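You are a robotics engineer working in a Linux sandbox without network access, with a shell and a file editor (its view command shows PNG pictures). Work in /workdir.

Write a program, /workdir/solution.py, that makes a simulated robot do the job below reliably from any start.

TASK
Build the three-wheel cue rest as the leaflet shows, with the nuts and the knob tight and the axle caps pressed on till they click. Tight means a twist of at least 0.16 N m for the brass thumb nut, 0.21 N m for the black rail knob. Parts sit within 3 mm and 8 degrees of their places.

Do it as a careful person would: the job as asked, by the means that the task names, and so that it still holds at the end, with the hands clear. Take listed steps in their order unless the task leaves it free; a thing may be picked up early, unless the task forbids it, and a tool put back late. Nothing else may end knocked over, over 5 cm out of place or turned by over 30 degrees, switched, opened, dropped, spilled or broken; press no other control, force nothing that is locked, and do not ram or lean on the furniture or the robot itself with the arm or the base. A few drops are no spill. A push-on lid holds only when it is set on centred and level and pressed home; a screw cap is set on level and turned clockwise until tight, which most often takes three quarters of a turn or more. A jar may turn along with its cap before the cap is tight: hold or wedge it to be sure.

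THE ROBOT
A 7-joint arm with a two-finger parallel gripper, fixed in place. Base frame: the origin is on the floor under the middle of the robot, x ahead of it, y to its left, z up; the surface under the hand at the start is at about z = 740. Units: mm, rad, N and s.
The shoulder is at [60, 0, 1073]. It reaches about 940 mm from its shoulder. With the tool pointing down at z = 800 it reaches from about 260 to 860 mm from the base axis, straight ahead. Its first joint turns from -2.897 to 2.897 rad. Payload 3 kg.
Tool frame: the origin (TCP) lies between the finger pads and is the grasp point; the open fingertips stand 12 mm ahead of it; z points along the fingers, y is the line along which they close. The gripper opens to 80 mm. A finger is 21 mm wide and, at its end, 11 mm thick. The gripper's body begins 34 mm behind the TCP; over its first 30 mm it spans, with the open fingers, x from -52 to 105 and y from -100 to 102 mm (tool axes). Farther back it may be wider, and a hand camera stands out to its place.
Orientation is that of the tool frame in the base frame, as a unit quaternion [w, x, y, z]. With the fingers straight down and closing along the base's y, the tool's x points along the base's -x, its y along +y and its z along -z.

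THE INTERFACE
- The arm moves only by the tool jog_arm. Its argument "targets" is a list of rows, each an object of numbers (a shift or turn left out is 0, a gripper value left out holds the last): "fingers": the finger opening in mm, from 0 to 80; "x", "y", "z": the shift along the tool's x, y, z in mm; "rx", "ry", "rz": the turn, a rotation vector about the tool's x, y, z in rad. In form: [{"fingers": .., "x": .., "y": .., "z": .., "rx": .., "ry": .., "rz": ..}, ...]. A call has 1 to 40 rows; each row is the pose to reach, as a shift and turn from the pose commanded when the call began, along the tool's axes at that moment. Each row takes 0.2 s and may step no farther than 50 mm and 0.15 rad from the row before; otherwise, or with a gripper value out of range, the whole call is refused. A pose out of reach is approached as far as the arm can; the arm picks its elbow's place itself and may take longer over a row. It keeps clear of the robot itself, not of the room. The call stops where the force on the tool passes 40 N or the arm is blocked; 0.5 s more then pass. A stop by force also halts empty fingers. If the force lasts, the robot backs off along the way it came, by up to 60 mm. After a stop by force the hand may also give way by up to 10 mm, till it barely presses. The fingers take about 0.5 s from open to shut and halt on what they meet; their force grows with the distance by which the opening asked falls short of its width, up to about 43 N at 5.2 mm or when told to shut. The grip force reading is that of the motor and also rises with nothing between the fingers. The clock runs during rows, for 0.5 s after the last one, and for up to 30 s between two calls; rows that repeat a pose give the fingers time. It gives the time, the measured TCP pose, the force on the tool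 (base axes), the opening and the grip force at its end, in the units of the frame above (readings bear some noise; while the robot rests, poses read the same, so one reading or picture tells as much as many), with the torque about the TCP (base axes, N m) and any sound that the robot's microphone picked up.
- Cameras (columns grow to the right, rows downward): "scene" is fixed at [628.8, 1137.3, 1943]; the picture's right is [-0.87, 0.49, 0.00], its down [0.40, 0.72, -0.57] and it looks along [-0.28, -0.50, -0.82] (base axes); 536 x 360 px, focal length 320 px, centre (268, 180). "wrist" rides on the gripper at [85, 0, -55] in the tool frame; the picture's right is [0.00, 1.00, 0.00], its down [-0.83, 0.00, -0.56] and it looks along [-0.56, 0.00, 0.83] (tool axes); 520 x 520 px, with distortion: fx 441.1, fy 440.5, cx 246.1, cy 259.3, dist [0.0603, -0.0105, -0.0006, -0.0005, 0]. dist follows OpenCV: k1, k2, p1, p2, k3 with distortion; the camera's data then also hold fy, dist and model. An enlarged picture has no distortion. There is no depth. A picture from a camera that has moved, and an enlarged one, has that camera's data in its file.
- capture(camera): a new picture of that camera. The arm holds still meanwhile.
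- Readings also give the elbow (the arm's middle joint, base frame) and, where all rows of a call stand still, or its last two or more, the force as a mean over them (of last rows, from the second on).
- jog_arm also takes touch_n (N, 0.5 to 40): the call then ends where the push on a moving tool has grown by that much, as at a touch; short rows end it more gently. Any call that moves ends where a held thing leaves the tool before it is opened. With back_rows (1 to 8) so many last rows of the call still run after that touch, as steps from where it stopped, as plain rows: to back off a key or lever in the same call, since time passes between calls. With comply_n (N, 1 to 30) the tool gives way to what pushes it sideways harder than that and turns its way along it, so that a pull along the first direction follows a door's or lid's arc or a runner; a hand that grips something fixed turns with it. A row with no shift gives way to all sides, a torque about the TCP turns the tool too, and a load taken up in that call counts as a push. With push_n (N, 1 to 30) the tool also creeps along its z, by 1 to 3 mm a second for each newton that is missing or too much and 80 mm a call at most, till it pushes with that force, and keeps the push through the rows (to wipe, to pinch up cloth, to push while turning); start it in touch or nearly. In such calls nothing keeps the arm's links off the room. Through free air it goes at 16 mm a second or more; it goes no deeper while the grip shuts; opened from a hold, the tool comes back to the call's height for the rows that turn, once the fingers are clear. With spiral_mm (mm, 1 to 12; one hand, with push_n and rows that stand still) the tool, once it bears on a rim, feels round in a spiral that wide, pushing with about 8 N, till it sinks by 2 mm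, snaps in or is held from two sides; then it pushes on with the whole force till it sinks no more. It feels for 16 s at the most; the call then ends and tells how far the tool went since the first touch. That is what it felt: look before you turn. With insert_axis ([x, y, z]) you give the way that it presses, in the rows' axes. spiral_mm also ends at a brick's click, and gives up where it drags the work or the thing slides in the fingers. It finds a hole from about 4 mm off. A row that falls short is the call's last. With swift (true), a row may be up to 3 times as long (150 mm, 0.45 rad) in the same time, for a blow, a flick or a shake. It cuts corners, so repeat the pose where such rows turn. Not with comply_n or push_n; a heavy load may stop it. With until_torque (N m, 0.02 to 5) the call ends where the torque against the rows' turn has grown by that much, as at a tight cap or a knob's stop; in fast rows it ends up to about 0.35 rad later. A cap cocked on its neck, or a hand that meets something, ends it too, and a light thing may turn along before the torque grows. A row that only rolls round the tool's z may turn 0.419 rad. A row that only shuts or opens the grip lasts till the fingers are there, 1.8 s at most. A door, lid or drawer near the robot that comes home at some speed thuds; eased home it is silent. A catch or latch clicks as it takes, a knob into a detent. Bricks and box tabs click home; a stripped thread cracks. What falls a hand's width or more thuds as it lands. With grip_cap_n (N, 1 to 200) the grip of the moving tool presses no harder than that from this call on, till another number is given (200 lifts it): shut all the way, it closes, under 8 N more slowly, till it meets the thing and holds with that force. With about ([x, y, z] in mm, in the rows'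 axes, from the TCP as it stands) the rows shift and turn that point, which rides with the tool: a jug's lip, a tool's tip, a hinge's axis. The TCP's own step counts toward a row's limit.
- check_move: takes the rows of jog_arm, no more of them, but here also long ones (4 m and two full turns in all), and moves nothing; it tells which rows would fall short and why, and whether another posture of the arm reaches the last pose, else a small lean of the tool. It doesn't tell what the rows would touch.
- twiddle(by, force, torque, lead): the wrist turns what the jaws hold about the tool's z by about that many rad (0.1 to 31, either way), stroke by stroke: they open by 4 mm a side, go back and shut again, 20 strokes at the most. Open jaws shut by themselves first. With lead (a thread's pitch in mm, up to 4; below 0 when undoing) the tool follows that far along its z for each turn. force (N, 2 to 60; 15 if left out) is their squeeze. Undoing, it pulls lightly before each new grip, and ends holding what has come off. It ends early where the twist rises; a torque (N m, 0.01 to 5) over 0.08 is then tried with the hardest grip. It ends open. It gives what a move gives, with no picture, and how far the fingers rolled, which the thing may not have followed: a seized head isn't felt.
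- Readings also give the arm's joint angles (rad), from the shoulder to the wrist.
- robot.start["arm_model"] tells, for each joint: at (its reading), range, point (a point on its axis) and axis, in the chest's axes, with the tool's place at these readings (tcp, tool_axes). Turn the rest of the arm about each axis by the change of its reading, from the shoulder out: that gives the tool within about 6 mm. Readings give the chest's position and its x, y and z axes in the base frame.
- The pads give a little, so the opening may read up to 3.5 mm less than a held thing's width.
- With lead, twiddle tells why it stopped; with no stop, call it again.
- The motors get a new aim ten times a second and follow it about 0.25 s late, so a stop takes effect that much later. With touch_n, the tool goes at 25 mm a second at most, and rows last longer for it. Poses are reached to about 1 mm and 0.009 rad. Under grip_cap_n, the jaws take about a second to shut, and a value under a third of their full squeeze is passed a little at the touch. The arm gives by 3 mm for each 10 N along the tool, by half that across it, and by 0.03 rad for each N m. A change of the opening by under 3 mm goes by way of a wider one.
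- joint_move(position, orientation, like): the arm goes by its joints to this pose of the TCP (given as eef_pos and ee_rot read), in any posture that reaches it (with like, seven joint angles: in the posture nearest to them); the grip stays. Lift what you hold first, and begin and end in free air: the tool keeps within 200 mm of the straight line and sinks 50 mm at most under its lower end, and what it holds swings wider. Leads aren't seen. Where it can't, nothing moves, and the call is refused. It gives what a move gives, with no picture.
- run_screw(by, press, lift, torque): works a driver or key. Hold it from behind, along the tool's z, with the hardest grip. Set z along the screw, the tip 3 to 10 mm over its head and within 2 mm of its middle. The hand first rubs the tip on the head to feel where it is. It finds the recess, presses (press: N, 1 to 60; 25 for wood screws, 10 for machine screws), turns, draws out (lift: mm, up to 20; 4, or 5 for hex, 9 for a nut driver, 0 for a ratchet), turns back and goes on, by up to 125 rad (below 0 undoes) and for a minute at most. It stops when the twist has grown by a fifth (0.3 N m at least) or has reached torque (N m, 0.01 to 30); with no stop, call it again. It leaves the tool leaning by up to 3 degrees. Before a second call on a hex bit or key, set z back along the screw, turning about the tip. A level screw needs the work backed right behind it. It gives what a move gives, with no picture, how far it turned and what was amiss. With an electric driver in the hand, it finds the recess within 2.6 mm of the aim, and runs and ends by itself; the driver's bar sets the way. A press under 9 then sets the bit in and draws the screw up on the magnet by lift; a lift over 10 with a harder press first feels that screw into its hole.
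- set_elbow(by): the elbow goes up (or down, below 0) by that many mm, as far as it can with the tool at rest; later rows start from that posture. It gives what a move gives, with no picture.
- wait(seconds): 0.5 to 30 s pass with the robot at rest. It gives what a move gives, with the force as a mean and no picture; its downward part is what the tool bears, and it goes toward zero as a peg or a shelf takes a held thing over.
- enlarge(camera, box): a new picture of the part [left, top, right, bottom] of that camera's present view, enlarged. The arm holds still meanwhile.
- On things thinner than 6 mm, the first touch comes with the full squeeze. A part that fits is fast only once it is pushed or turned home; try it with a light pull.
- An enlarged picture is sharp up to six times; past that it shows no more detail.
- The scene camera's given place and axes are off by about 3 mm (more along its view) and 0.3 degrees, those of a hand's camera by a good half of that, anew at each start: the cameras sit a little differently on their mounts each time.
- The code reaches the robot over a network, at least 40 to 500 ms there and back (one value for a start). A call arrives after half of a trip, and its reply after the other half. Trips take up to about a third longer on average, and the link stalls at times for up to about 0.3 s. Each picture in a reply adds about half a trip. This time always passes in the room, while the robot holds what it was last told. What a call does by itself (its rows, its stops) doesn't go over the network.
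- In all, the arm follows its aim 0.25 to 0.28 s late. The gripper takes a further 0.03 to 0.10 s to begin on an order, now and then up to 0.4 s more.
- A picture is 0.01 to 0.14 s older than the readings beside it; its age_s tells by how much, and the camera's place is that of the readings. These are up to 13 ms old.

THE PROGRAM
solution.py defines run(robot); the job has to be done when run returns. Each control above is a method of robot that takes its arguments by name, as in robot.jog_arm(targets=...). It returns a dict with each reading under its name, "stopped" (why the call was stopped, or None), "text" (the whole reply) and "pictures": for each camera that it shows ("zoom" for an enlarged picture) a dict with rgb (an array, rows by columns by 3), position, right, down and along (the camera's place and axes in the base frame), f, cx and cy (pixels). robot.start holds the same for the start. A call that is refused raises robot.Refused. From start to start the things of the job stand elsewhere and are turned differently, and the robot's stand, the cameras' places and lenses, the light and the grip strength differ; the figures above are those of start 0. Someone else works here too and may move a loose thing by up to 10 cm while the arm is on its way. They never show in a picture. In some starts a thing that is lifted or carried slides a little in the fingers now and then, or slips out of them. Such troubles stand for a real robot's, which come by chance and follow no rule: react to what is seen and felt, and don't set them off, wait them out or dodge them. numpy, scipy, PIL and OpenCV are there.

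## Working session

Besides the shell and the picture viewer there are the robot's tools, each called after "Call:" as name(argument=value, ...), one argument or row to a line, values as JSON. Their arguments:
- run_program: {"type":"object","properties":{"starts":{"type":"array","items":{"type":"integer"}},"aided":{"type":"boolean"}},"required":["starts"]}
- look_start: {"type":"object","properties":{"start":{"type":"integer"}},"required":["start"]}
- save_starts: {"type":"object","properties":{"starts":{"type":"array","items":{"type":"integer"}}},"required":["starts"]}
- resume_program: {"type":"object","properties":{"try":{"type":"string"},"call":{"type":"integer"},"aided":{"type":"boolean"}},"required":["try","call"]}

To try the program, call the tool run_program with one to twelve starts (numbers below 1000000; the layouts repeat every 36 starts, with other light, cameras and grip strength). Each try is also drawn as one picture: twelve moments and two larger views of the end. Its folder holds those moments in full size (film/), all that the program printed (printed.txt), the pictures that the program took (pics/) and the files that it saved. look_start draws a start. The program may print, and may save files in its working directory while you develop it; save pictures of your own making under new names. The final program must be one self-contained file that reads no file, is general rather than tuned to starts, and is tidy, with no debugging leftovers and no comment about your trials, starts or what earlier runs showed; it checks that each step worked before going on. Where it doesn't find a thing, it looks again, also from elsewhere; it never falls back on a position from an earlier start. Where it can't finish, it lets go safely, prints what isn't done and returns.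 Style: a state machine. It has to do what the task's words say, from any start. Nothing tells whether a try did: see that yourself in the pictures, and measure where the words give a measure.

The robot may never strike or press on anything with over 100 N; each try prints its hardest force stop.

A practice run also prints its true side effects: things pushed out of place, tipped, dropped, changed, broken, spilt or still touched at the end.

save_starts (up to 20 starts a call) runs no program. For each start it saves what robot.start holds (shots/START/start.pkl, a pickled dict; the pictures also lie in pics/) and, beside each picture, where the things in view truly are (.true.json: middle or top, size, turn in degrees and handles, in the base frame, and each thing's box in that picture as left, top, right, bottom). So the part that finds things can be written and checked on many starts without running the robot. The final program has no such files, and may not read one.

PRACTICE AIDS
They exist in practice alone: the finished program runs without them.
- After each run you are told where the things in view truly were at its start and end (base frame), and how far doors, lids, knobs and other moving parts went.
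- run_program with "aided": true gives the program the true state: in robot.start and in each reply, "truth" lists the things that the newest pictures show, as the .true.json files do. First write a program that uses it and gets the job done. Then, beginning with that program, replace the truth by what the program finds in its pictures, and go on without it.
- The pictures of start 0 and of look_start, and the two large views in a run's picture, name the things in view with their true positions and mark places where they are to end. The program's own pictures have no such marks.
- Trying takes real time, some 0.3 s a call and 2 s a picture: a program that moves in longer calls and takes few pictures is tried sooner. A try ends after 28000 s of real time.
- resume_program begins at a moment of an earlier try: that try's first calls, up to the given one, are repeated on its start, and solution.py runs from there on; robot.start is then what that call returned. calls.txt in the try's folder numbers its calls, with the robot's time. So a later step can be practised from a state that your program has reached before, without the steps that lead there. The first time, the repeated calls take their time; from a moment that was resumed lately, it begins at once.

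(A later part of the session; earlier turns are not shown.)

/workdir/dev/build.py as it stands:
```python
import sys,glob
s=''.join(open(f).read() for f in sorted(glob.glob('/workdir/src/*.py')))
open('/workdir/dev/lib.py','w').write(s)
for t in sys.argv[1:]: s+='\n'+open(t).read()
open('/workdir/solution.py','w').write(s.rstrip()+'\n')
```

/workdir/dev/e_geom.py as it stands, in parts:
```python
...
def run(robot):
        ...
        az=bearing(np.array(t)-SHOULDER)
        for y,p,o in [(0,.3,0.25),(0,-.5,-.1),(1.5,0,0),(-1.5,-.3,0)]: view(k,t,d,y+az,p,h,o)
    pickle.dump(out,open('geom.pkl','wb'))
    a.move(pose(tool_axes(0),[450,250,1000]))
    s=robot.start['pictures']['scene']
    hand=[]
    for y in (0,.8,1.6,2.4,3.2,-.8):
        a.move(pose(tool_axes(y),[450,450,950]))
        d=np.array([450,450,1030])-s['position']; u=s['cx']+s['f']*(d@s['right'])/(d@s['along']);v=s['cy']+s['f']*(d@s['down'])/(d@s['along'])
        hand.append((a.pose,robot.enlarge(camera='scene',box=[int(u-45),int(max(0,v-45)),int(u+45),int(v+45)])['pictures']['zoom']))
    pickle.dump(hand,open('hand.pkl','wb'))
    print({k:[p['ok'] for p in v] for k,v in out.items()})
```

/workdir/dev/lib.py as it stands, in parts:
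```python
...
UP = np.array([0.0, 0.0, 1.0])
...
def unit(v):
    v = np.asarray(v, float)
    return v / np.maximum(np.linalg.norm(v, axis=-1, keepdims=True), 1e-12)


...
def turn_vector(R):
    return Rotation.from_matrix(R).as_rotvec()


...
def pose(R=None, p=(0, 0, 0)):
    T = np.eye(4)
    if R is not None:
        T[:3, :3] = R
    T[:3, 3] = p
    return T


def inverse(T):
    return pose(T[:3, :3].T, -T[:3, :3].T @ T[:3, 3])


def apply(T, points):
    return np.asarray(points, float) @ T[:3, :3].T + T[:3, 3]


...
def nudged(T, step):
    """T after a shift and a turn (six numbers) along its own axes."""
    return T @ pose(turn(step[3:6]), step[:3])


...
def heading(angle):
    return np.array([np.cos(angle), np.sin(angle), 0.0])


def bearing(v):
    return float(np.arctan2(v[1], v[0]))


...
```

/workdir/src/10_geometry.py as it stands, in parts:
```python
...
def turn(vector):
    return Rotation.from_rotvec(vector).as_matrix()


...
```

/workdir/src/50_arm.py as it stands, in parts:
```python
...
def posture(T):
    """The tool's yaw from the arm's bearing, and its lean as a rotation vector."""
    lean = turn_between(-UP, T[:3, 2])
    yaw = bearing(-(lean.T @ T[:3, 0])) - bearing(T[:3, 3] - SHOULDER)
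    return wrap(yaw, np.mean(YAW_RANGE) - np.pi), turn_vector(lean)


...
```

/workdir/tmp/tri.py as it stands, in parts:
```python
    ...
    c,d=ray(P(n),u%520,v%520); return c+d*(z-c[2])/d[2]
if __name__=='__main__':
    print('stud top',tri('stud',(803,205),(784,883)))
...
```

View /workdir/tmp/a.png

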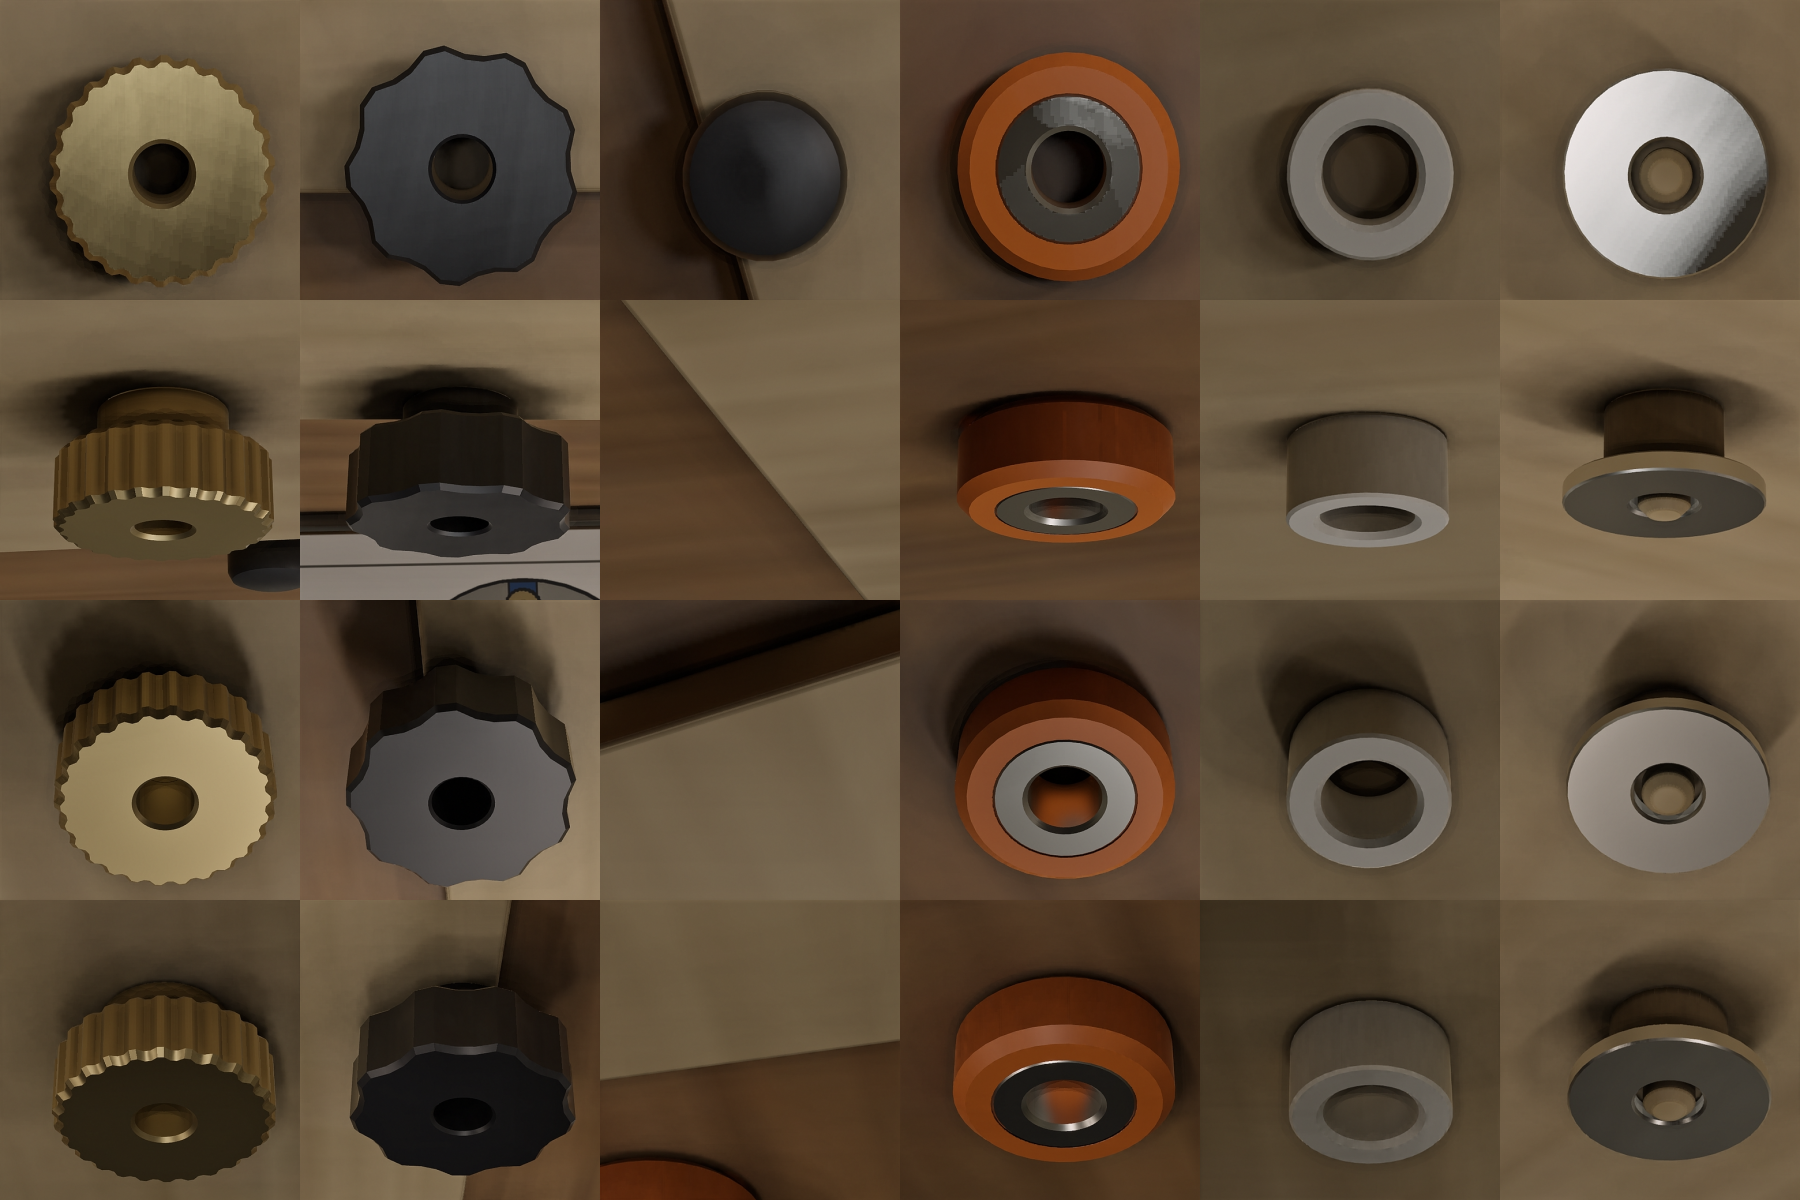

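View /workdir/tmp/b.png

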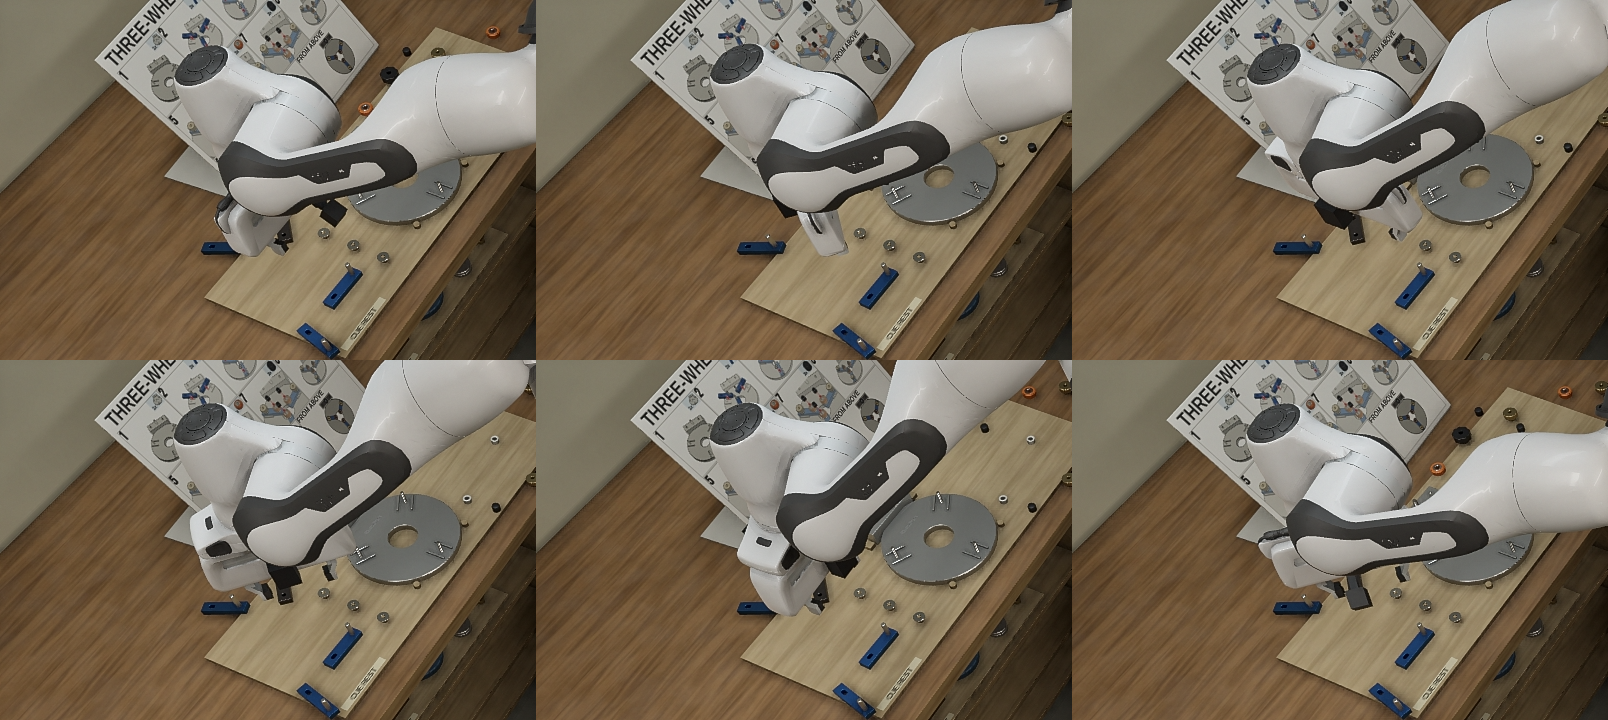

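```bash
cd /workdir; cat > src/20_shapes.py <<'E'
# ---------------------------------------------------------------- shapes
# A shape is a list of bodies. A body tells which points lie inside it and where an
# eye at a given place sees its edges, as rows of: point, direction, slack (mm).

def straight_edge(a, b, gap, slack=0.0):
    a, b = np.asarray(a, float), np.asarray(b, float)
    count = max(2, int(np.linalg.norm(b - a) / gap))
    s = (np.arange(count)[:, None] + 0.5) / count
    return np.c_[a + (b - a) * s, np.tile(unit(b - a), (count, 1)), np.full(count, slack)]


def round_edge(radius, centre, gap, slack=0.0, arc=(0.0, 2 * np.pi)):
    count = max(3, int(radius * (arc[1] - arc[0]) / gap))
    a = arc[0] + (arc[1] - arc[0]) * (np.arange(count) + 0.5) / count
    out = np.c_[np.cos(a), np.sin(a), 0 * a]
    return np.c_[out * radius + centre, np.cross(UP, out), np.full(count, slack)]


class Turned:
    """A body of revolution about z. Profile and bore are lists of (radius, z), bottom up;
    rings are its visible circles (radius, z, slack), walls its sides (radius, z, z, slack)."""

    def __init__(self, profile, rings, walls=(), bore=(), at=(0, 0, 0), gap=1.2):
        self.profile, self.bore = np.array(profile, float), np.array(bore, float)
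        self.walls, self.at, self.gap = walls, np.array(at, float), gap
        self.rings = np.vstack([round_edge(r, self.at + UP * z, gap, slack) for r, z, slack in rings])

    def inside(self, points, skin):
        q = points - self.at
        r, z = np.hypot(q[..., 0], q[..., 1]), q[..., 2]
        within = (z > self.profile[0, 1] + skin) & (z < self.profile[-1, 1] - skin)
        within &= r < np.interp(z, self.profile[:, 1], self.profile[:, 0]) - skin
        if len(self.bore):
            within &= r > np.interp(z, self.bore[:, 1], self.bore[:, 0]) + skin
        return within

    def edges(self, eye):
        found = [self.rings]
        to_eye = eye - self.at
        distance = np.hypot(to_eye[0], to_eye[1])
        for r, low, high, slack in self.walls:
            if distance > 3 * r:
                for side in (-1, 1):
                    foot = self.at + r * heading(bearing(to_eye) + side * np.arccos(r / distance))
                    found.append(straight_edge(foot + UP * low, foot + UP * high, self.gap * 0.7, slack))
        return np.vstack(found)

    def surface(self):
        lines = [np.linspace(a, b, 2 + int(np.linalg.norm(b - a) / 1.5))
                 for a, b in zip(self.profile, self.profile[1:])]
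        lines += [np.c_[np.linspace(1, r, int(r)), np.full(int(r), z)] for r, z in self.profile[[0, -1]]]
        return np.vstack([round_edge(r, self.at + UP * z, 1.5)[:, :3] for r, z in np.vstack(lines)])


class Block:
    """A box with upright holes, each given as (x, half length, half width, corner radius)."""

    def __init__(self, size, at=(0, 0, 0), holes=(), gap=2.5, slack=0.1, feet=True):
        self.half, self.at, self.holes = np.array(size) / 2, np.array(at, float), holes
        corners = [np.array([x, y, z]) for x in (-1, 1) for y in (-1, 1) for z in (-1, 1)]
        lines = [straight_edge(self.at + a * self.half, self.at + b * self.half, gap, slack)
                 for a in corners for b in corners if (b - a).sum() == 2 and (b >= a).all() and (feet or b[2] > 0)]
        for x, length, width, r in holes:
            for z in (-self.half[2], self.half[2]):
                for k, (sx, sy) in enumerate(((1, 1), (-1, 1), (-1, -1), (1, -1))):
                    centre = self.at + [x + sx * (length - r), sy * (width - r), z]
                    lines.append(round_edge(r, centre, gap / 2, slack, (k * np.pi / 2, (k + 1) * np.pi / 2)))
                for side in (-width, width) if length > r else ():
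                    lines.append(straight_edge(self.at + [x - length + r, side, z],
                                               self.at + [x + length - r, side, z], gap / 2, slack))
        self.lines = np.vstack(lines)

    def inside(self, points, skin):
        q = points - self.at
        within = (np.abs(q) < self.half - skin).all(-1)
        for x, length, width, r in self.holes:
            within &= np.hypot(np.maximum(np.abs(q[..., 0] - x) - length + r, 0),
                               np.maximum(np.abs(q[..., 1]) - width + r, 0)) > r + skin
        return within

    def edges(self, eye):
        return self.lines

    def surface(self):
        grid = np.stack(np.meshgrid(*[np.linspace(-h, h, 2 + int(2 * h / 1.5)) for h in self.half]), -1)
        grid = grid.reshape(-1, 3)
        return self.at + grid[(np.abs(grid) > self.half - 1e-6).any(1)]


class Shape:
    STEPS = np.array([0.5, 1, 1.6, 2.4, 3.4, 4.6, 6, 8, 10, 13, 16, 20, 25, 31, 38])[:, None, None]

    def __init__(self, *bodies):
        self.bodies = bodies
        self.surface = np.vstack([b.surface() for b in bodies])
        self.radius = np.linalg.norm(self.surface, axis=1).max()

    def inside(self, points, skin=0.0):
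        return np.any([b.inside(points, skin) for b in self.bodies], axis=0)

    def edges(self, eye):
        """The edge rows that the shape itself doesn't hide from the eye."""
        rows = np.vstack([b.edges(eye) for b in self.bodies])
        sight = rows[:, :3] + unit(eye - rows[:, :3]) * self.STEPS
        return rows[~self.inside(sight, 0.1).any(0)]


def peg(radius, height, tip, bevel, at, gap=1.0):
    return Turned([(radius, 0), (radius, height - bevel), (tip, height)], [(tip, height, 0.05)],
                  [(radius, 1, height - bevel, 0.1)], at=at, gap=gap)


E
cat > src/30_view.py <<'E'
# ---------------------------------------------------------------- pictures and edge fitting

class Mount:
    """The hand camera's place on the tool: as the robot gives it, and the error in that."""

    def __init__(self, given):
        self.given, self.error, self.scale = given, np.eye(4), 1.0

    @property
    def true(self):
        return self.given @ self.error


def camera_pose(picture):
    axes = np.array([picture["right"], picture["down"], picture["along"]], float).T
    return pose(Rotation.from_matrix(axes).as_matrix(), picture["position"])


class View:
    """A picture without distortion, with its camera and its edges."""

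    def __init__(self, picture, mount):
        self.rgb, self.mount = np.asarray(picture["rgb"]), mount
        self.given = camera_pose(picture)
        self.focal, self.centre = picture["f"], np.array([picture["cx"], picture["cy"]], float)
        self.size = np.array(self.rgb.shape[1::-1])
        smooth = cv2.GaussianBlur(np.log(self.rgb.astype(np.float32) + 20), (0, 0), 1.1)
        gx, gy = (cv2.Sobel(smooth, cv2.CV_32F, *d, scale=1 / 8) for d in ((1, 0), (0, 1)))
        self.tensor = np.dstack([(a * b).mean(2) for a, b in ((gx, gx), (gx, gy), (gy, gy))])
        self.faint = 0.008 + 2 * float(np.sqrt(np.median(self.tensor[..., 0] + self.tensor[..., 2])))

    @property
    def camera(self):
        return self.given @ self.mount.error

    @property
    def tool(self):
        return self.given @ inverse(self.mount.given)

    @property
    def f(self):
        return self.focal * self.mount.scale

    def project(self, points):
        q = apply(inverse(self.camera), points)
        return q[..., :2] / np.maximum(q[..., 2:], 1.0) * self.f + self.centre

    def rays(self, pixels):
        q = (np.asarray(pixels, float) - self.centre) / self.f
        return unit(np.concatenate([q, np.ones_like(q[..., :1])], -1)) @ self.camera[:3, :3].T

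    def on_plane(self, pixels, z):
        eye, d = self.camera[:3, 3], self.rays(pixels)
        return eye + d * ((z - eye[2]) / np.minimum(d[..., 2:], -1e-3))

    def shows(self, pixels, border=2):
        return ((pixels > border) & (pixels < self.size - 1 - border)).all(-1)

    def strength(self, pixels, normals):
        """How clear an edge (0 to 1) with these normals lies at rows of pixels."""
        J = cv2.remap(self.tensor, pixels.astype(np.float32), None, cv2.INTER_LINEAR)
        nx, ny = normals[:, :1], normals[:, 1:]
        across = J[..., 0] * nx * nx + 2 * J[..., 1] * nx * ny + J[..., 2] * ny * ny
        e = np.sqrt(np.maximum(across - 3 * (J[..., 0] + J[..., 2] - across), 0))
        return e / (e + self.faint)


class Outline:
    """The visible edge points of a shape at a pose, as one view shows them."""

    def __init__(self, view, shape, T, hidden=None):
        self.view = view
        in_camera = inverse(view.camera) @ T
        rows = shape.edges(inverse(in_camera)[:3, 3])
        q = apply(in_camera, rows[:, :3])
        along = rows[:, 3:6] @ in_camera[:3, :3].T
        flat = q[:, :2] / q[:, 2:]
        run = along[:, :2] - flat * along[:, 2:]
        pixels = flat * view.f + view.centre
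        keep = view.shows(pixels) & (np.linalg.norm(run, axis=1) > 0.25)
        if hidden:
            keep &= ~hidden(view, apply(T, rows[:, :3]))
        self.local, self.slack, self.q, self.pixels = rows[keep, :3], rows[keep, 6], q[keep], pixels[keep]
        self.length = np.minimum(np.linalg.norm(run[keep], axis=1), 1)
        self.normals = unit(run[keep, ::-1] * [-1, 1])
        self.outward = (self.normals * flat[keep]).sum(1)
        self.planes = np.c_[self.normals, -self.outward]
        self.pixel = self.q[:, 2] / view.f
        planes = self.planes @ in_camera[:3, :3]
        self.jacobian = np.c_[planes, np.cross(self.local, planes)]

    def match(self, reach):
        """For each point: how far off (mm) the likeliest edge lies, its trust and the spread."""
        spread = np.sqrt(reach ** 2 + self.slack ** 2 + (0.6 * self.pixel) ** 2)
        if not len(spread):
            return spread, spread, spread
        half = int(2.5 * (spread / self.pixel).max()) + 2
        steps = np.arange(-half, half + 1.0)
        e = self.view.strength(self.pixels[:, None] + self.normals[:, None] * steps[:, None], self.normals)
        before, here, after = e[:, :-2], e[:, 1:-1], e[:, 2:]
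        off = (steps[1:-1] + 0.5 * (after - before) / np.maximum(2 * here - before - after, 1e-6))
        off *= self.pixel[:, None]
        trust = ((here > before) & (here >= after)) * here ** 2 * np.exp(-0.5 * (off / spread[:, None]) ** 2)
        best = np.arange(len(e)), trust.argmax(1)
        return np.where(trust[best] > 0, off[best], 0.0), trust[best], spread


def normal_equations(jacobian, off, trust, spread):
    weight = trust / spread ** 2
    return jacobian.T @ (jacobian * weight[:, None]), jacobian.T @ (weight * off)


def fit(shape, T, views, reaches, hidden=None, prior=None):
    """Draws the shape's pose onto the edges in the views. A prior is a function of the pose
    that gives further equations (jacobian, misses), each scaled to a spread of one."""
    for reach in reaches:
        A, b = np.diag([1, 1, 1, 100, 100, 100]) / (2 * reach + 0.5) ** 2, np.zeros(6)
        for view in views:
            outline = Outline(view, shape, T, hidden)
            dA, db = normal_equations(outline.jacobian, *outline.match(reach))
            A, b = A + dA / 4, b + db / 4
        if prior:
            jacobian, misses = prior(T)
            A, b = A + jacobian.T @ jacobian, b + jacobian.T @ misses
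        T = nudged(T, np.linalg.solve(A, b))
    return T


def agreement(shape, T, views, hidden=None, reach=0.15):
    """The share of the shape's edges that each view bears out."""
    shares = []
    for view in views:
        outline = Outline(view, shape, T, hidden)
        shares.append((outline.match(reach)[1] * outline.length).sum() / (outline.length.sum() + 8))
    return np.array(shares)


def calibrate(mount, shape, T, views, reaches):
    """Fits the shape's pose together with the error of the camera's mount and lens."""
    stiffness = 1 / np.r_[[1.5] * 3, [0.004] * 3, 0.002] ** 2
    for reach in reaches:
        A = np.diag(np.r_[np.full(6, 1e-2), stiffness])
        b = -np.r_[np.zeros(6), stiffness * np.r_[mount.error[:3, 3], turn_vector(mount.error[:3, :3]),
                                                  mount.scale - 1]]
        for view in views:
            o = Outline(view, shape, T)
            jacobian = np.c_[o.jacobian, -o.planes, -np.cross(o.q, o.planes), o.outward * o.q[:, 2]]
            dA, db = normal_equations(jacobian, *o.match(reach))
            A, b = A + dA / 4, b + db / 4
        step = np.linalg.solve(A, b)
        T, mount.error = nudged(T, step[:6]), nudged(mount.error, step[6:12])
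        mount.scale += step[12]
    return T


E
cat > dev/common.py <<'E'
import sys,pickle,json,glob,time
sys.path.insert(0,'/workdir/dev')
from lib import *
np.set_printoptions(precision=3,suppress=True,linewidth=170)
def draw(view,shape,T,hidden=None,im=None,reach=.15):
    if im is None: im=np.clip(view.rgb[...,::-1]*1.4,0,255).astype(np.uint8).copy()
    o=Outline(view,shape,T,hidden); off,tr,sp=o.match(reach)
    for (u,v),t in zip(o.pixels,tr): cv2.circle(im,(int(u*16+.5),int(v*16+.5)),20,(0,255,0) if t>.3 else (0,0,255),-1,cv2.LINE_AA,4)
    return im
def sheet(ims,cols,path,size=None):
    if size: ims=[cv2.resize(i,(size,size),interpolation=cv2.INTER_AREA) for i in ims]
    ims=list(ims)
    while len(ims)%cols: ims.append(ims[0]*0)
    cv2.imwrite(path,np.vstack([np.hstack(ims[i:i+cols]) for i in range(0,len(ims),cols)]))
E
cat > tmp/g1.py <<'E'
import sys; sys.path.insert(0,'dev')
from common import *
g=pickle.load(open('runs/007_start18/geom.pkl','rb'))
Ms=[inverse(p['tool'])@camera_pose(p) for v in g.values() for p in v]
M=pose(Rotation.from_matrix([m[:3,:3] for m in Ms]).mean().as_matrix(),np.mean([m[:3,3] for m in Ms],0))
print(M, np.std([m[:3,3] for m in Ms],0), np.std([turn_vector(M[:3,:3].T@m[:3,:3]) for m in Ms],0)*1000)
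mount=Mount(M)
V={k:[View(p,mount) for p in v] for k,v in g.items()}
print([round(v.faint,4) for v in V['stud']+V['nut']])
# frame: origin plate centre top, x toward the rail
def frame(P):
    return Shape(Turned([(100,-12),(100,0)],[(P['R'],0,.3),(P['r'],0,.1)],bore=[(27,-12),(27,0)],gap=4),
      Block((P['bw'],P['bl'],26),(P['bx'],0,P['bz']-13),feet=False),
      *[peg(P['sr'],P['sh'],P['st'],1,P['sR']*heading(a)) for a in (np.pi,np.pi/3,-np.pi/3)],
      peg(P['kr'],P['kh'],P['kt'],1,(P['bx'],0,P['bz'])),*[peg(P['pr'],P['ph'],P['pt'],1.3,(P['bx'],y,P['bz'])) for y in(-P['py'],P['py'])],
      *[Block((P['rl'],P['rw'],P['rh']),(-P['rx'],y,P['rh']/2),feet=False,gap=1.5) for y in (-P['ry'],P['ry'])])
P=dict(R=99.5,r=27,bw=32,bl=110,bx=111,bz=14,sr=2.9,sh=23,st=2,sR=80,kr=3.9,kh=23,kt=3.2,pr=3,ph=7,pt=1.8,py=38,rl=36,rw=3.6,rh=4,rx=76,ry=12.6)
views=V['frame']+V['stud']+V['rail']
T=pose(None,[512.5,190,761])
def refit(make,P,T,views,reach,keys=None):
    S=make(P); keys=keys or list(P); n=len(keys)
    A=np.eye(n+6)*3;b=np.zeros(n+6)
    for v in views:
        o=Outline(v,S,T); off,tr,sp=o.match(reach); J=np.zeros((len(off),n))
        eye=(inverse(T)@v.camera)[:3,3]
        all0=np.vstack([x.edges(eye) for x in S.bodies])[:,:3]
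        from scipy.spatial import cKDTree
        idx=cKDTree(all0).query(o.local)[1]
        for j,k in enumerate(keys):
            Q=dict(P);Q[k]+=1e-4
            if not hasattr(refit,'c') or refit.c[0]!=(id(S)): refit.c=(id(S),{},S)
            if k not in refit.c[1]: refit.c[1][k]=make(Q)
            all1=np.vstack([x.edges(eye) for x in refit.c[1][k].bodies])[:,:3]
            if len(all1)==len(all0): J[:,j]=((all1-all0)[idx]*o.jacobian[:,:3]).sum(1)/1e-4
        dA,db=normal_equations(np.c_[J,o.jacobian],off,tr,sp);A+=dA;b+=db
    s=np.linalg.solve(A,b)
    P=dict(P)
    for k,d in zip(keys,s): P[k]+=d
    return P,nudged(T,s[n:])
if __name__=='__main__':
  P={k:v+1e-3 for k,v in P.items()}
  T=calibrate(mount,frame(P),T,views,[1.5,1,1,.7,.5,.5,.3,.3])
  for r in (.4,.3,.3,.2,.2,.15,.1,.1):
    P,T=refit(frame,P,T,views,r)
    T=calibrate(mount,frame(P),T,views,[r,r])
  print({k:round(float(v),2) for k,v in P.items()}); print(T[:3,3],turn_vector(T[:3,:3])*1000,mount.error[:3,3],turn_vector(mount.error[:3,:3])*1000,mount.scale); print(mount.true)
  S=frame(P)
  print(agreement(S,T,views))
  for v in views:
    o=Outline(v,S,T); off,tr,sp=o.match(.2); J=o.normals; s=np.linalg.solve(*normal_equations(J,off,tr,sp)); print(s,end='')
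  pickle.dump((M,mount.error,mount.scale),open('tmp/mount18.pkl','wb'))
  sheet([draw(v,S,T) for v in (views[0],views[1],views[2],views[7],views[8],views[9],views[14],views[15],views[16])],3,'tmp/a.png')
E
python3 dev/build.py; time python3 tmp/g1.py
```

```text
[[  0.     -0.827  -0.562  85.131]
 [  1.      0.     -0.     -0.199]
 [  0.     -0.562   0.827 -55.482]
 [  0.      0.      0.      1.   ]] [0.407 0.332 0.175] [1.42  1.282 0.963]
[0.0178, 0.0118, 0.0106, 0.0133, 0.0137, 0.0151, 0.0124, 0.0158, 0.0169, 0.0144, 0.0159]
{'R': 98.9, 'r': 26.6, 'bw': 32.69, 'bl': 109.64, 'bx': 110.95, 'bz': 13.48, 'sr': 2.95, 'sh': 22.58, 'st': 2.27, 'sR': 79.92, 'kr': 3.96, 'kh': 23.77, 'kt': 2.92, 'pr': 3.04, 'ph': 7.53, 'pt': 2.21, 'py': 38.02, 'rl': 35.98, 'rw': 3.82, 'rh': 0.63, 'rx': 75.99, 'ry': 12.53}
[510.439 189.161 761.387] [-2.842  2.112 -1.727] [-2.088 -2.141  0.106] [-0.011  3.065 -1.693] 1.0024743239100449
[[  0.003  -0.827  -0.562  86.842]
 [  1.      0.002   0.003  -2.287]
 [ -0.001  -0.562   0.827 -54.192]
 [  0.      0.      0.      1.   ]]
[0.512 0.401 0.55  0.442 0.478 0.531 0.467 0.439 0.482 0.494 0.342 0.684 0.498 0.399 0.558 0.514 0.566 0.421 0.538]
[-0.119  0.028][ 0.031 -0.059][0.032 0.002][-0.03   0.101][-0.004  0.036][ 0.074 -0.106][-0.04  -0.062][0.026 0.039][ 0.075 -0.092][-0.072 -0.023][0.148 0.04 ][-0.002 -0.061][0.01  0.082][-0.002  0.032][-0.029 -0.05 ][0.043 0.007][-0.117 -0.106][-0.032  0.081][-0.011  0.155]
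real	0m11.001s
user	0m10.734s
sys	0m0.340s
```

View /workdir/tmp/a.png

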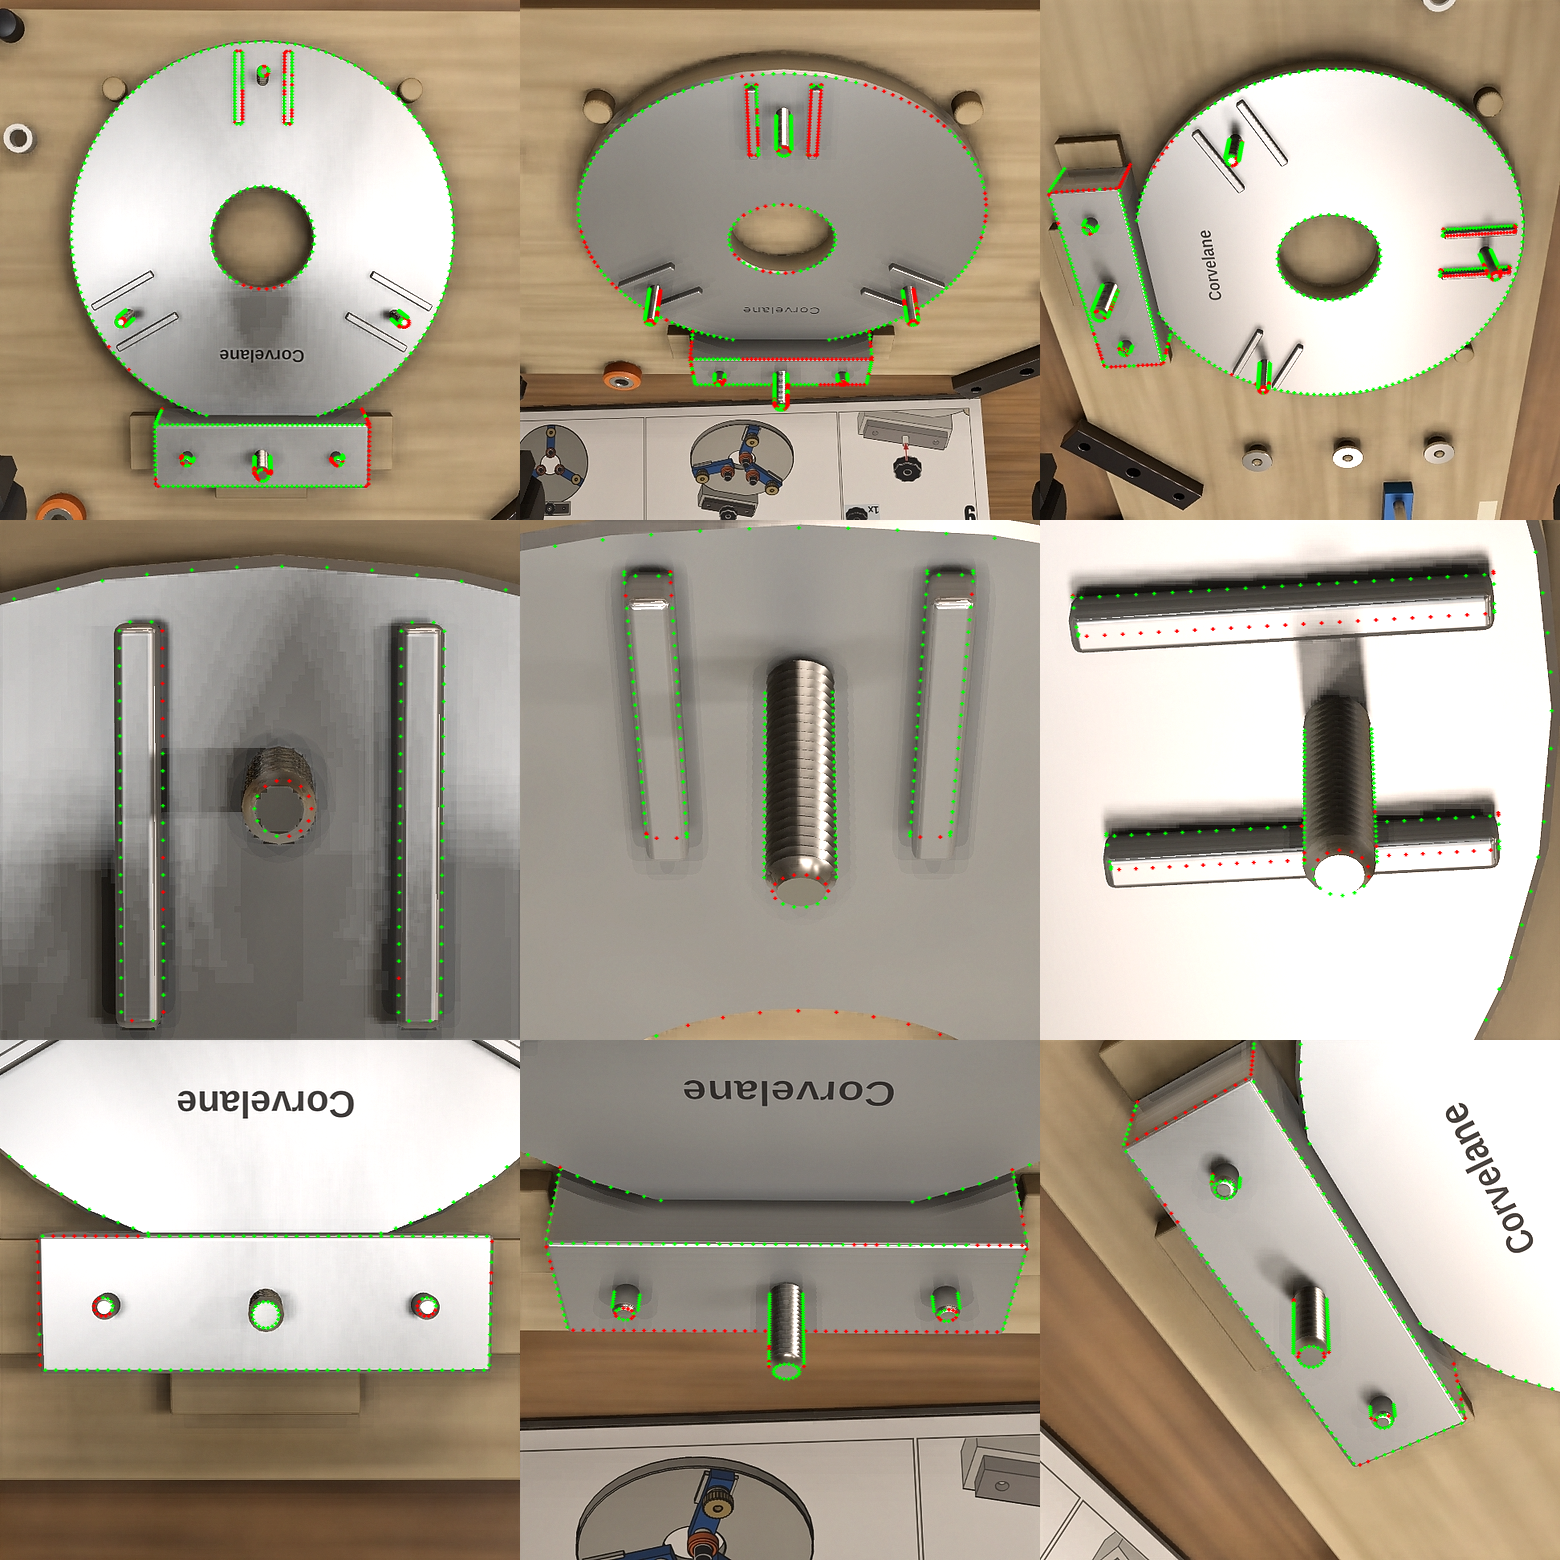

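```bash
cd /workdir; cat > tmp/g2.py <<'E'
import sys; sys.path.insert(0,'tmp')
from g1 import *
for k in ('frame','stud','nut','knob'):
  for p in g[k]:
    m=inverse(p['tool'])@camera_pose(p); D=camera_pose(p)@inverse(M)  # tool from camera
    print(k,posture(p['tool'])[0].round(2),'base diff',D[:3,3]-p['tool'][:3,3],turn_vector(D[:3,:3]@p['tool'][:3,:3].T)*1000,'tool-frame',m[:3,3]-M[:3,3])
E
python3 tmp/g2.py | tail -22
```

```text
frame -0.38 base diff [-0.378 -0.679  0.242] [-0.289  0.166 -0.038] tool-frame [ 0.439 -0.651 -0.045]
frame -0.56 base diff [ 0.124 -0.169  0.152] [ 0.299 -0.916 -0.94 ] tool-frame [-0.112 -0.085 -0.03 ]
frame 1.31 base diff [-0.521 -0.299  0.283] [ 1.721  2.884 -0.329] tool-frame [ 0.42   0.36  -0.151]
frame -2.06 base diff [-0.011 -0.724  0.2  ] [-1.767  2.852  0.094] tool-frame [-0.636  0.091 -0.066]
frame 2.7 base diff [-0.328 -0.629  0.172] [-0.585  2.044  0.485] tool-frame [-0.128  0.58  -0.005]
frame 0.36 base diff [-0.2   -0.301 -0.259] [ 0.916 -0.206 -1.233] tool-frame [ 0.389 -0.028  0.323]
frame -1.32 base diff [ 0.203 -0.537  0.002] [0.573 1.545 0.912] tool-frame [-0.588 -0.326 -0.132]
stud -0.45 base diff [-0.456 -0.454 -0.231] [-0.403  1.256 -0.61 ] tool-frame [ 0.219 -0.388  0.314]
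stud -0.54 base diff [-0.137 -0.258 -0.263] [ 1.063  1.285 -0.016] tool-frame [ 0.136 -0.287  0.101]
stud 1.07 base diff [-0.489 -0.483 -0.131] [0.351 1.966 0.674] tool-frame [0.529 0.287 0.147]
stud -2.01 base diff [ 0.236 -0.659  0.148] [-0.845  1.226 -0.692] tool-frame [-0.634  0.316 -0.081]
stud 2.55 base diff [-0.235 -0.622  0.147] [0.326 2.956 0.256] tool-frame [0.023 0.621 0.108]
stud 0.21 base diff [-0.19  -0.277  0.095] [-0.915  0.797 -0.471] tool-frame [ 0.257 -0.039 -0.198]
stud -1.3 base diff [-0.14  -0.163  0.252] [-0.931  0.288 -0.389] tool-frame [ 0.023 -0.131 -0.221]
nut -0.0 base diff [-0.227 -0.325 -0.063] [-1.064  2.393 -0.15 ] tool-frame [ 0.024 -0.236 -0.076]
nut -0.0 base diff [-0.055 -0.592 -0.041] [ 0.023  0.683 -0.051] tool-frame [-0.054 -0.587  0.   ]
nut 1.52 base diff [-0.477 -0.033 -0.079] [-0.835  0.043  0.551] tool-frame [0.096 0.418 0.01 ]
nut -1.56 base diff [ 0.041 -0.636  0.36 ] [-0.327  1.309  1.687] tool-frame [-0.684 -0.032 -0.118]
knob -0.0 base diff [-0.589 -0.384 -0.196] [-1.898 -0.071  0.572] tool-frame [ 0.507 -0.278  0.367]
knob -0.01 base diff [-0.084 -0.069  0.225] [-1.371  2.058 -0.148] tool-frame [-0.149 -0.044 -0.412]
knob 1.52 base diff [-0.554 -0.555  0.131] [ 0.044  2.31  -0.398] tool-frame [ 0.59   0.413 -0.144]
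knob -1.56 base diff [-0.036 -0.861  0.355] [-1.22   1.663  0.448] tool-frame [-0.862 -0.088  0.01 ]
```

```bash
cd /workdir; cat > tmp/g3.py <<'E'
import sys; sys.path.insert(0,'tmp')
from g1 import *
def frame(P):
    return Shape(Turned([(99.8,-12),(99.8,-1),(99,0)],[(P['R'],0,.3),(P['r'],0,.15),(P['R2'],-1,.3),(P['r2'],-1,.15)],bore=[(26,-12),(26,-1),(27,0)],gap=4),
      Block((P['bw'],P['bl'],26),(P['bx'],0,P['bz']-13),feet=False,slack=.25),
      *[peg(P['sr'],P['sh'],P['st'],1,P['sR']*heading(a)) for a in (np.pi,np.pi/3,-np.pi/3)],
      peg(P['kr'],P['kh'],P['kt'],1,(P['bx'],0,P['bz'])),*[peg(P['pr'],P['ph'],P['pt'],1.3,(P['bx'],y,P['bz'])) for y in(-P['py'],P['py'])],
      *[Block((P['rl'],P['rw'],4),(-P['rx'],y,2),feet=False,gap=2.5,slack=.3) for y in (-P['ry'],P['ry'])])
P=dict(R=98.9,r=27,R2=99.8,r2=26,bw=32,bl=110,bx=111,bz=14,sr=2.95,sh=23,st=2,sR=80,kr=3.95,kh=23.5,kt=2.9,pr=3,ph=7.5,pt=1.6,py=38,rl=36,rw=3.8,rx=76,ry=12.6)
P={k:v+1e-3 for k,v in P.items()}
_,mount.error,mount.scale=pickle.load(open('tmp/mount18.pkl','rb'))
T=pose(None,[510.4,189.2,761.1])
for r in (.3,.2,.15,.1,.1,.07,.07):
    T=calibrate(mount,frame(P),T,views,[r,r])
    P,T=refit(frame,P,T,views,r)
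print({k:round(float(v),2) for k,v in P.items()}); print(T[:3,3],turn_vector(T[:3,:3])*1000,mount.error[:3,3],turn_vector(mount.error[:3,:3])*1000,mount.scale)
S=frame(P); print(agreement(S,T,views).mean())
pickle.dump((M,mount.error,mount.scale),open('tmp/mount18b.pkl','wb'))
ims=[draw(v,S,T) for v in (views[7],views[9],views[14],views[15])]
def nut(P): return Shape(Turned([(P['c'],-7.5),(P['c'],P['z0']),(12.2,P['z0']),(12.2,6.8),(11.6,7.5)],[(P['h1'],P['zt'],0),(P['h2'],P['z2'],0),(P['t'],P['zt'],.3),(P['R'],6.8,.3),(P['R'],P['z0'],.3),(P['c'],-7.4,.1)],[(P['W'],P['z0'],6.8,.2),(P['c'],-7.4,P['z0'],.05)],bore=[(3.3,-7.5),(3.3,7),(3.8,7.5)]))
def knob(P): return Shape(Turned([(P['c'],-9.5),(P['c'],P['z0']),(15.5,P['z0']),(15.5,9.5)],[(P['h1'],P['zt'],0),(P['h2'],P['z2'],0),(P['t'],P['zt'],.7),(P['R'],P['z0'],.7),(P['c'],-9.4,.1)],[(P['W'],P['z0'],8.8,.5),(P['c'],-9.4,P['z0'],.05)],bore=[(4.3,-9.5),(4.3,9),(4.8,9.5)]))
def wheel(P): return Shape(Turned([(11.1,-5),(12.5,-3.6),(12.5,3.6),(11.1,5)],[(P['h1'],5,0),(P['h2'],P['z2'],0),(P['m'],5,0.05),(P['t'],P['zt'],0),(P['R'],P['z0'],0),(P['R'],-P['z0'],0)],[(P['R'],-3.6,3.6,0)],bore=[(4.8,-5),(4.2,-4.4),(4.2,4.4),(4.8,5)]))
def spacer(P): return Shape(Turned([(7.2,-4),(7.2,4)],[(P['h1'],4,0),(P['h2'],P['z2'],0),(P['t'],4,0),(P['R'],P['z0'],0.05)],[(P['R'],-3.6,3.6,0)],bore=[(4.8,-4),(4.2,-3.4),(4.2,3.4),(4.8,4)]))
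def washer(P): return Shape(Turned([(9.6,-1),(9.6,1)],[(P['h1'],1,0),(P['h2'],P['z2'],0),(P['t'],1,0.05),(P['R'],P['z0'],0.05)],bore=[(3.2,-1),(3.2,.6),(3.6,1)]))
def arm(P): return Shape(Block((P['l'],P['w'],10),(0,0,0),[(P['sx'],P['sl'],P['sw'],2.6)]),peg(P['r'],P['h'],P['t'],1.2,(P['ax'],0,5)))
def bar(P): return Shape(Block((P['l'],P['w'],10),(0,0,0),[(-P['x'],P['a'],P['a'],P['a']),(P['x'],P['a'],P['a'],P['a']),(0,P['b'],P['b'],P['b'])]))
o=np.array([-1.8,-.8,.1])
for k,mk,P,p,yaw in(('nut',nut,dict(c=7.5,z0=-2.5,h1=3.8,zt=7.5,h2=3.3,z2=7,t=11.7,R=12.3,W=12.5),[619,-91,756.5],0),('knob',knob,dict(c=9,z0=-2.5,h1=4.8,zt=9.5,h2=4.3,z2=9,t=15,R=15.7,W=16.2),[668,-4,758.5],0),
  ('wheel',wheel,dict(h1=4.8,h2=4.2,z2=4.4,m=8,t=11.1,zt=4.8,R=12.5,z0=3.5),[567,-197,745],0),('spacer',spacer,dict(h1=4.8,h2=4.2,z2=3.4,t=7,R=7.2,z0=-3.8),[492,-83,753],0),('washer',washer,dict(h1=3.6,h2=3.2,z2=.6,t=9.5,R=9.6,z0=-.8),[505,350,758],0),
  ('arm',arm,dict(l=80,w=20,sx=22,sl=5.9,sw=3.9,r=3.9,h=25,t=2.8,ax=-29),[472,430,754],88),('bar',bar,dict(l=100,w=22,x=38,a=4,b=5.1),[649,355,754],-47)):
    P={a:v+1e-3 for a,v in P.items()}
    T=fit(mk(P),pose(turn(UP*np.radians(yaw)),p+o),V[k],[1,1,.7,.5,.5,.3,.3])
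    for r in (.4,.3,.3,.2,.15,.1,.1,.07): P,T=refit(mk,P,T,V[k],r,[x for x in P if not(x=='zt' and k!='wheel')])
    print(k,{a:round(float(v),2) for a,v in P.items()},T[:3,3],T[:3,2],agreement(mk(P),T,V[k]))
    ims+=[draw(v,mk(P),T) for v in V[k][1:3]]
sheet(ims,6,'tmp/a.png',340)
E
python3 tmp/g3.py | tail -10
```

```text
{'R': 98.88, 'r': 26.59, 'R2': 99.07, 'r2': 26.53, 'bw': 32.24, 'bl': 109.2, 'bx': 110.95, 'bz': 14.32, 'sr': 2.95, 'sh': 23.14, 'st': 1.95, 'sR': 79.9, 'kr': 3.95, 'kh': 23.11, 'kt': 2.91, 'pr': 3.05, 'ph': 7.56, 'pt': 1.61, 'py': 37.98, 'rl': 35.81, 'rw': 3.62, 'rx': 75.89, 'ry': 12.59}
[510.436 189.186 761.295] [-1.891  3.045 -1.691] [-2.095 -1.813  0.737] [ 1.238  3.18  -1.828] 1.000739190545734
0.5618510240777356
nut {'c': 8.14, 'z0': -1.33, 'h1': 3.9, 'zt': 7.5, 'h2': 3.39, 'z2': 7.14, 't': 11.93, 'R': 12.57, 'W': 12.92} [618.717 -92.019 757.2  ] [-0.019  0.01   1.   ] [0.42  0.453 0.507 0.548]
knob {'c': 8.91, 'z0': -2.47, 'h1': 4.88, 'zt': 9.5, 'h2': 4.39, 'z2': 9.17, 't': 15.9, 'R': 15.99, 'W': 16.69} [667.449  -4.812 759.154] [ 0.015 -0.006  1.   ] [0.712 0.603 0.623 0.578]
wheel {'h1': 4.96, 'h2': 4.36, 'z2': 4.54, 'm': 8.37, 't': 11.46, 'zt': 5.09, 'R': 12.95, 'z0': 3.55} [ 566.584 -197.233  745.686] [-0.007  0.     1.   ] [0.556 0.45  0.681 0.55 ]
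spacer {'h1': 4.78, 'h2': 4.39, 'z2': 3.36, 't': 7.31, 'R': 7.48, 'z0': -3.69} [491.57  -83.571 753.583] [0.002 0.012 1.   ] [0.529 0.554 0.642 0.379]
washer {'h1': 3.68, 'h2': 3.4, 'z2': 0.76, 't': 9.81, 'R': 9.89, 'z0': -0.88} [504.726 349.272 758.424] [-0.009 -0.017  1.   ] [0.764 0.443 0.674 0.605]
arm {'l': 79.74, 'w': 19.57, 'sx': 21.74, 'sl': 5.73, 'sw': 3.71, 'r': 3.97, 'h': 25.02, 't': 2.9, 'ax': -29.18} [471.139 429.318 754.241] [0.007 0.002 1.   ] [0.61  0.636 0.666 0.593]
bar {'l': 99.59, 'w': 21.82, 'x': 37.93, 'a': 3.92, 'b': 4.93} [648.622 354.17  754.169] [0.016 0.011 1.   ] [0.627 0.675 0.592 0.557]
```

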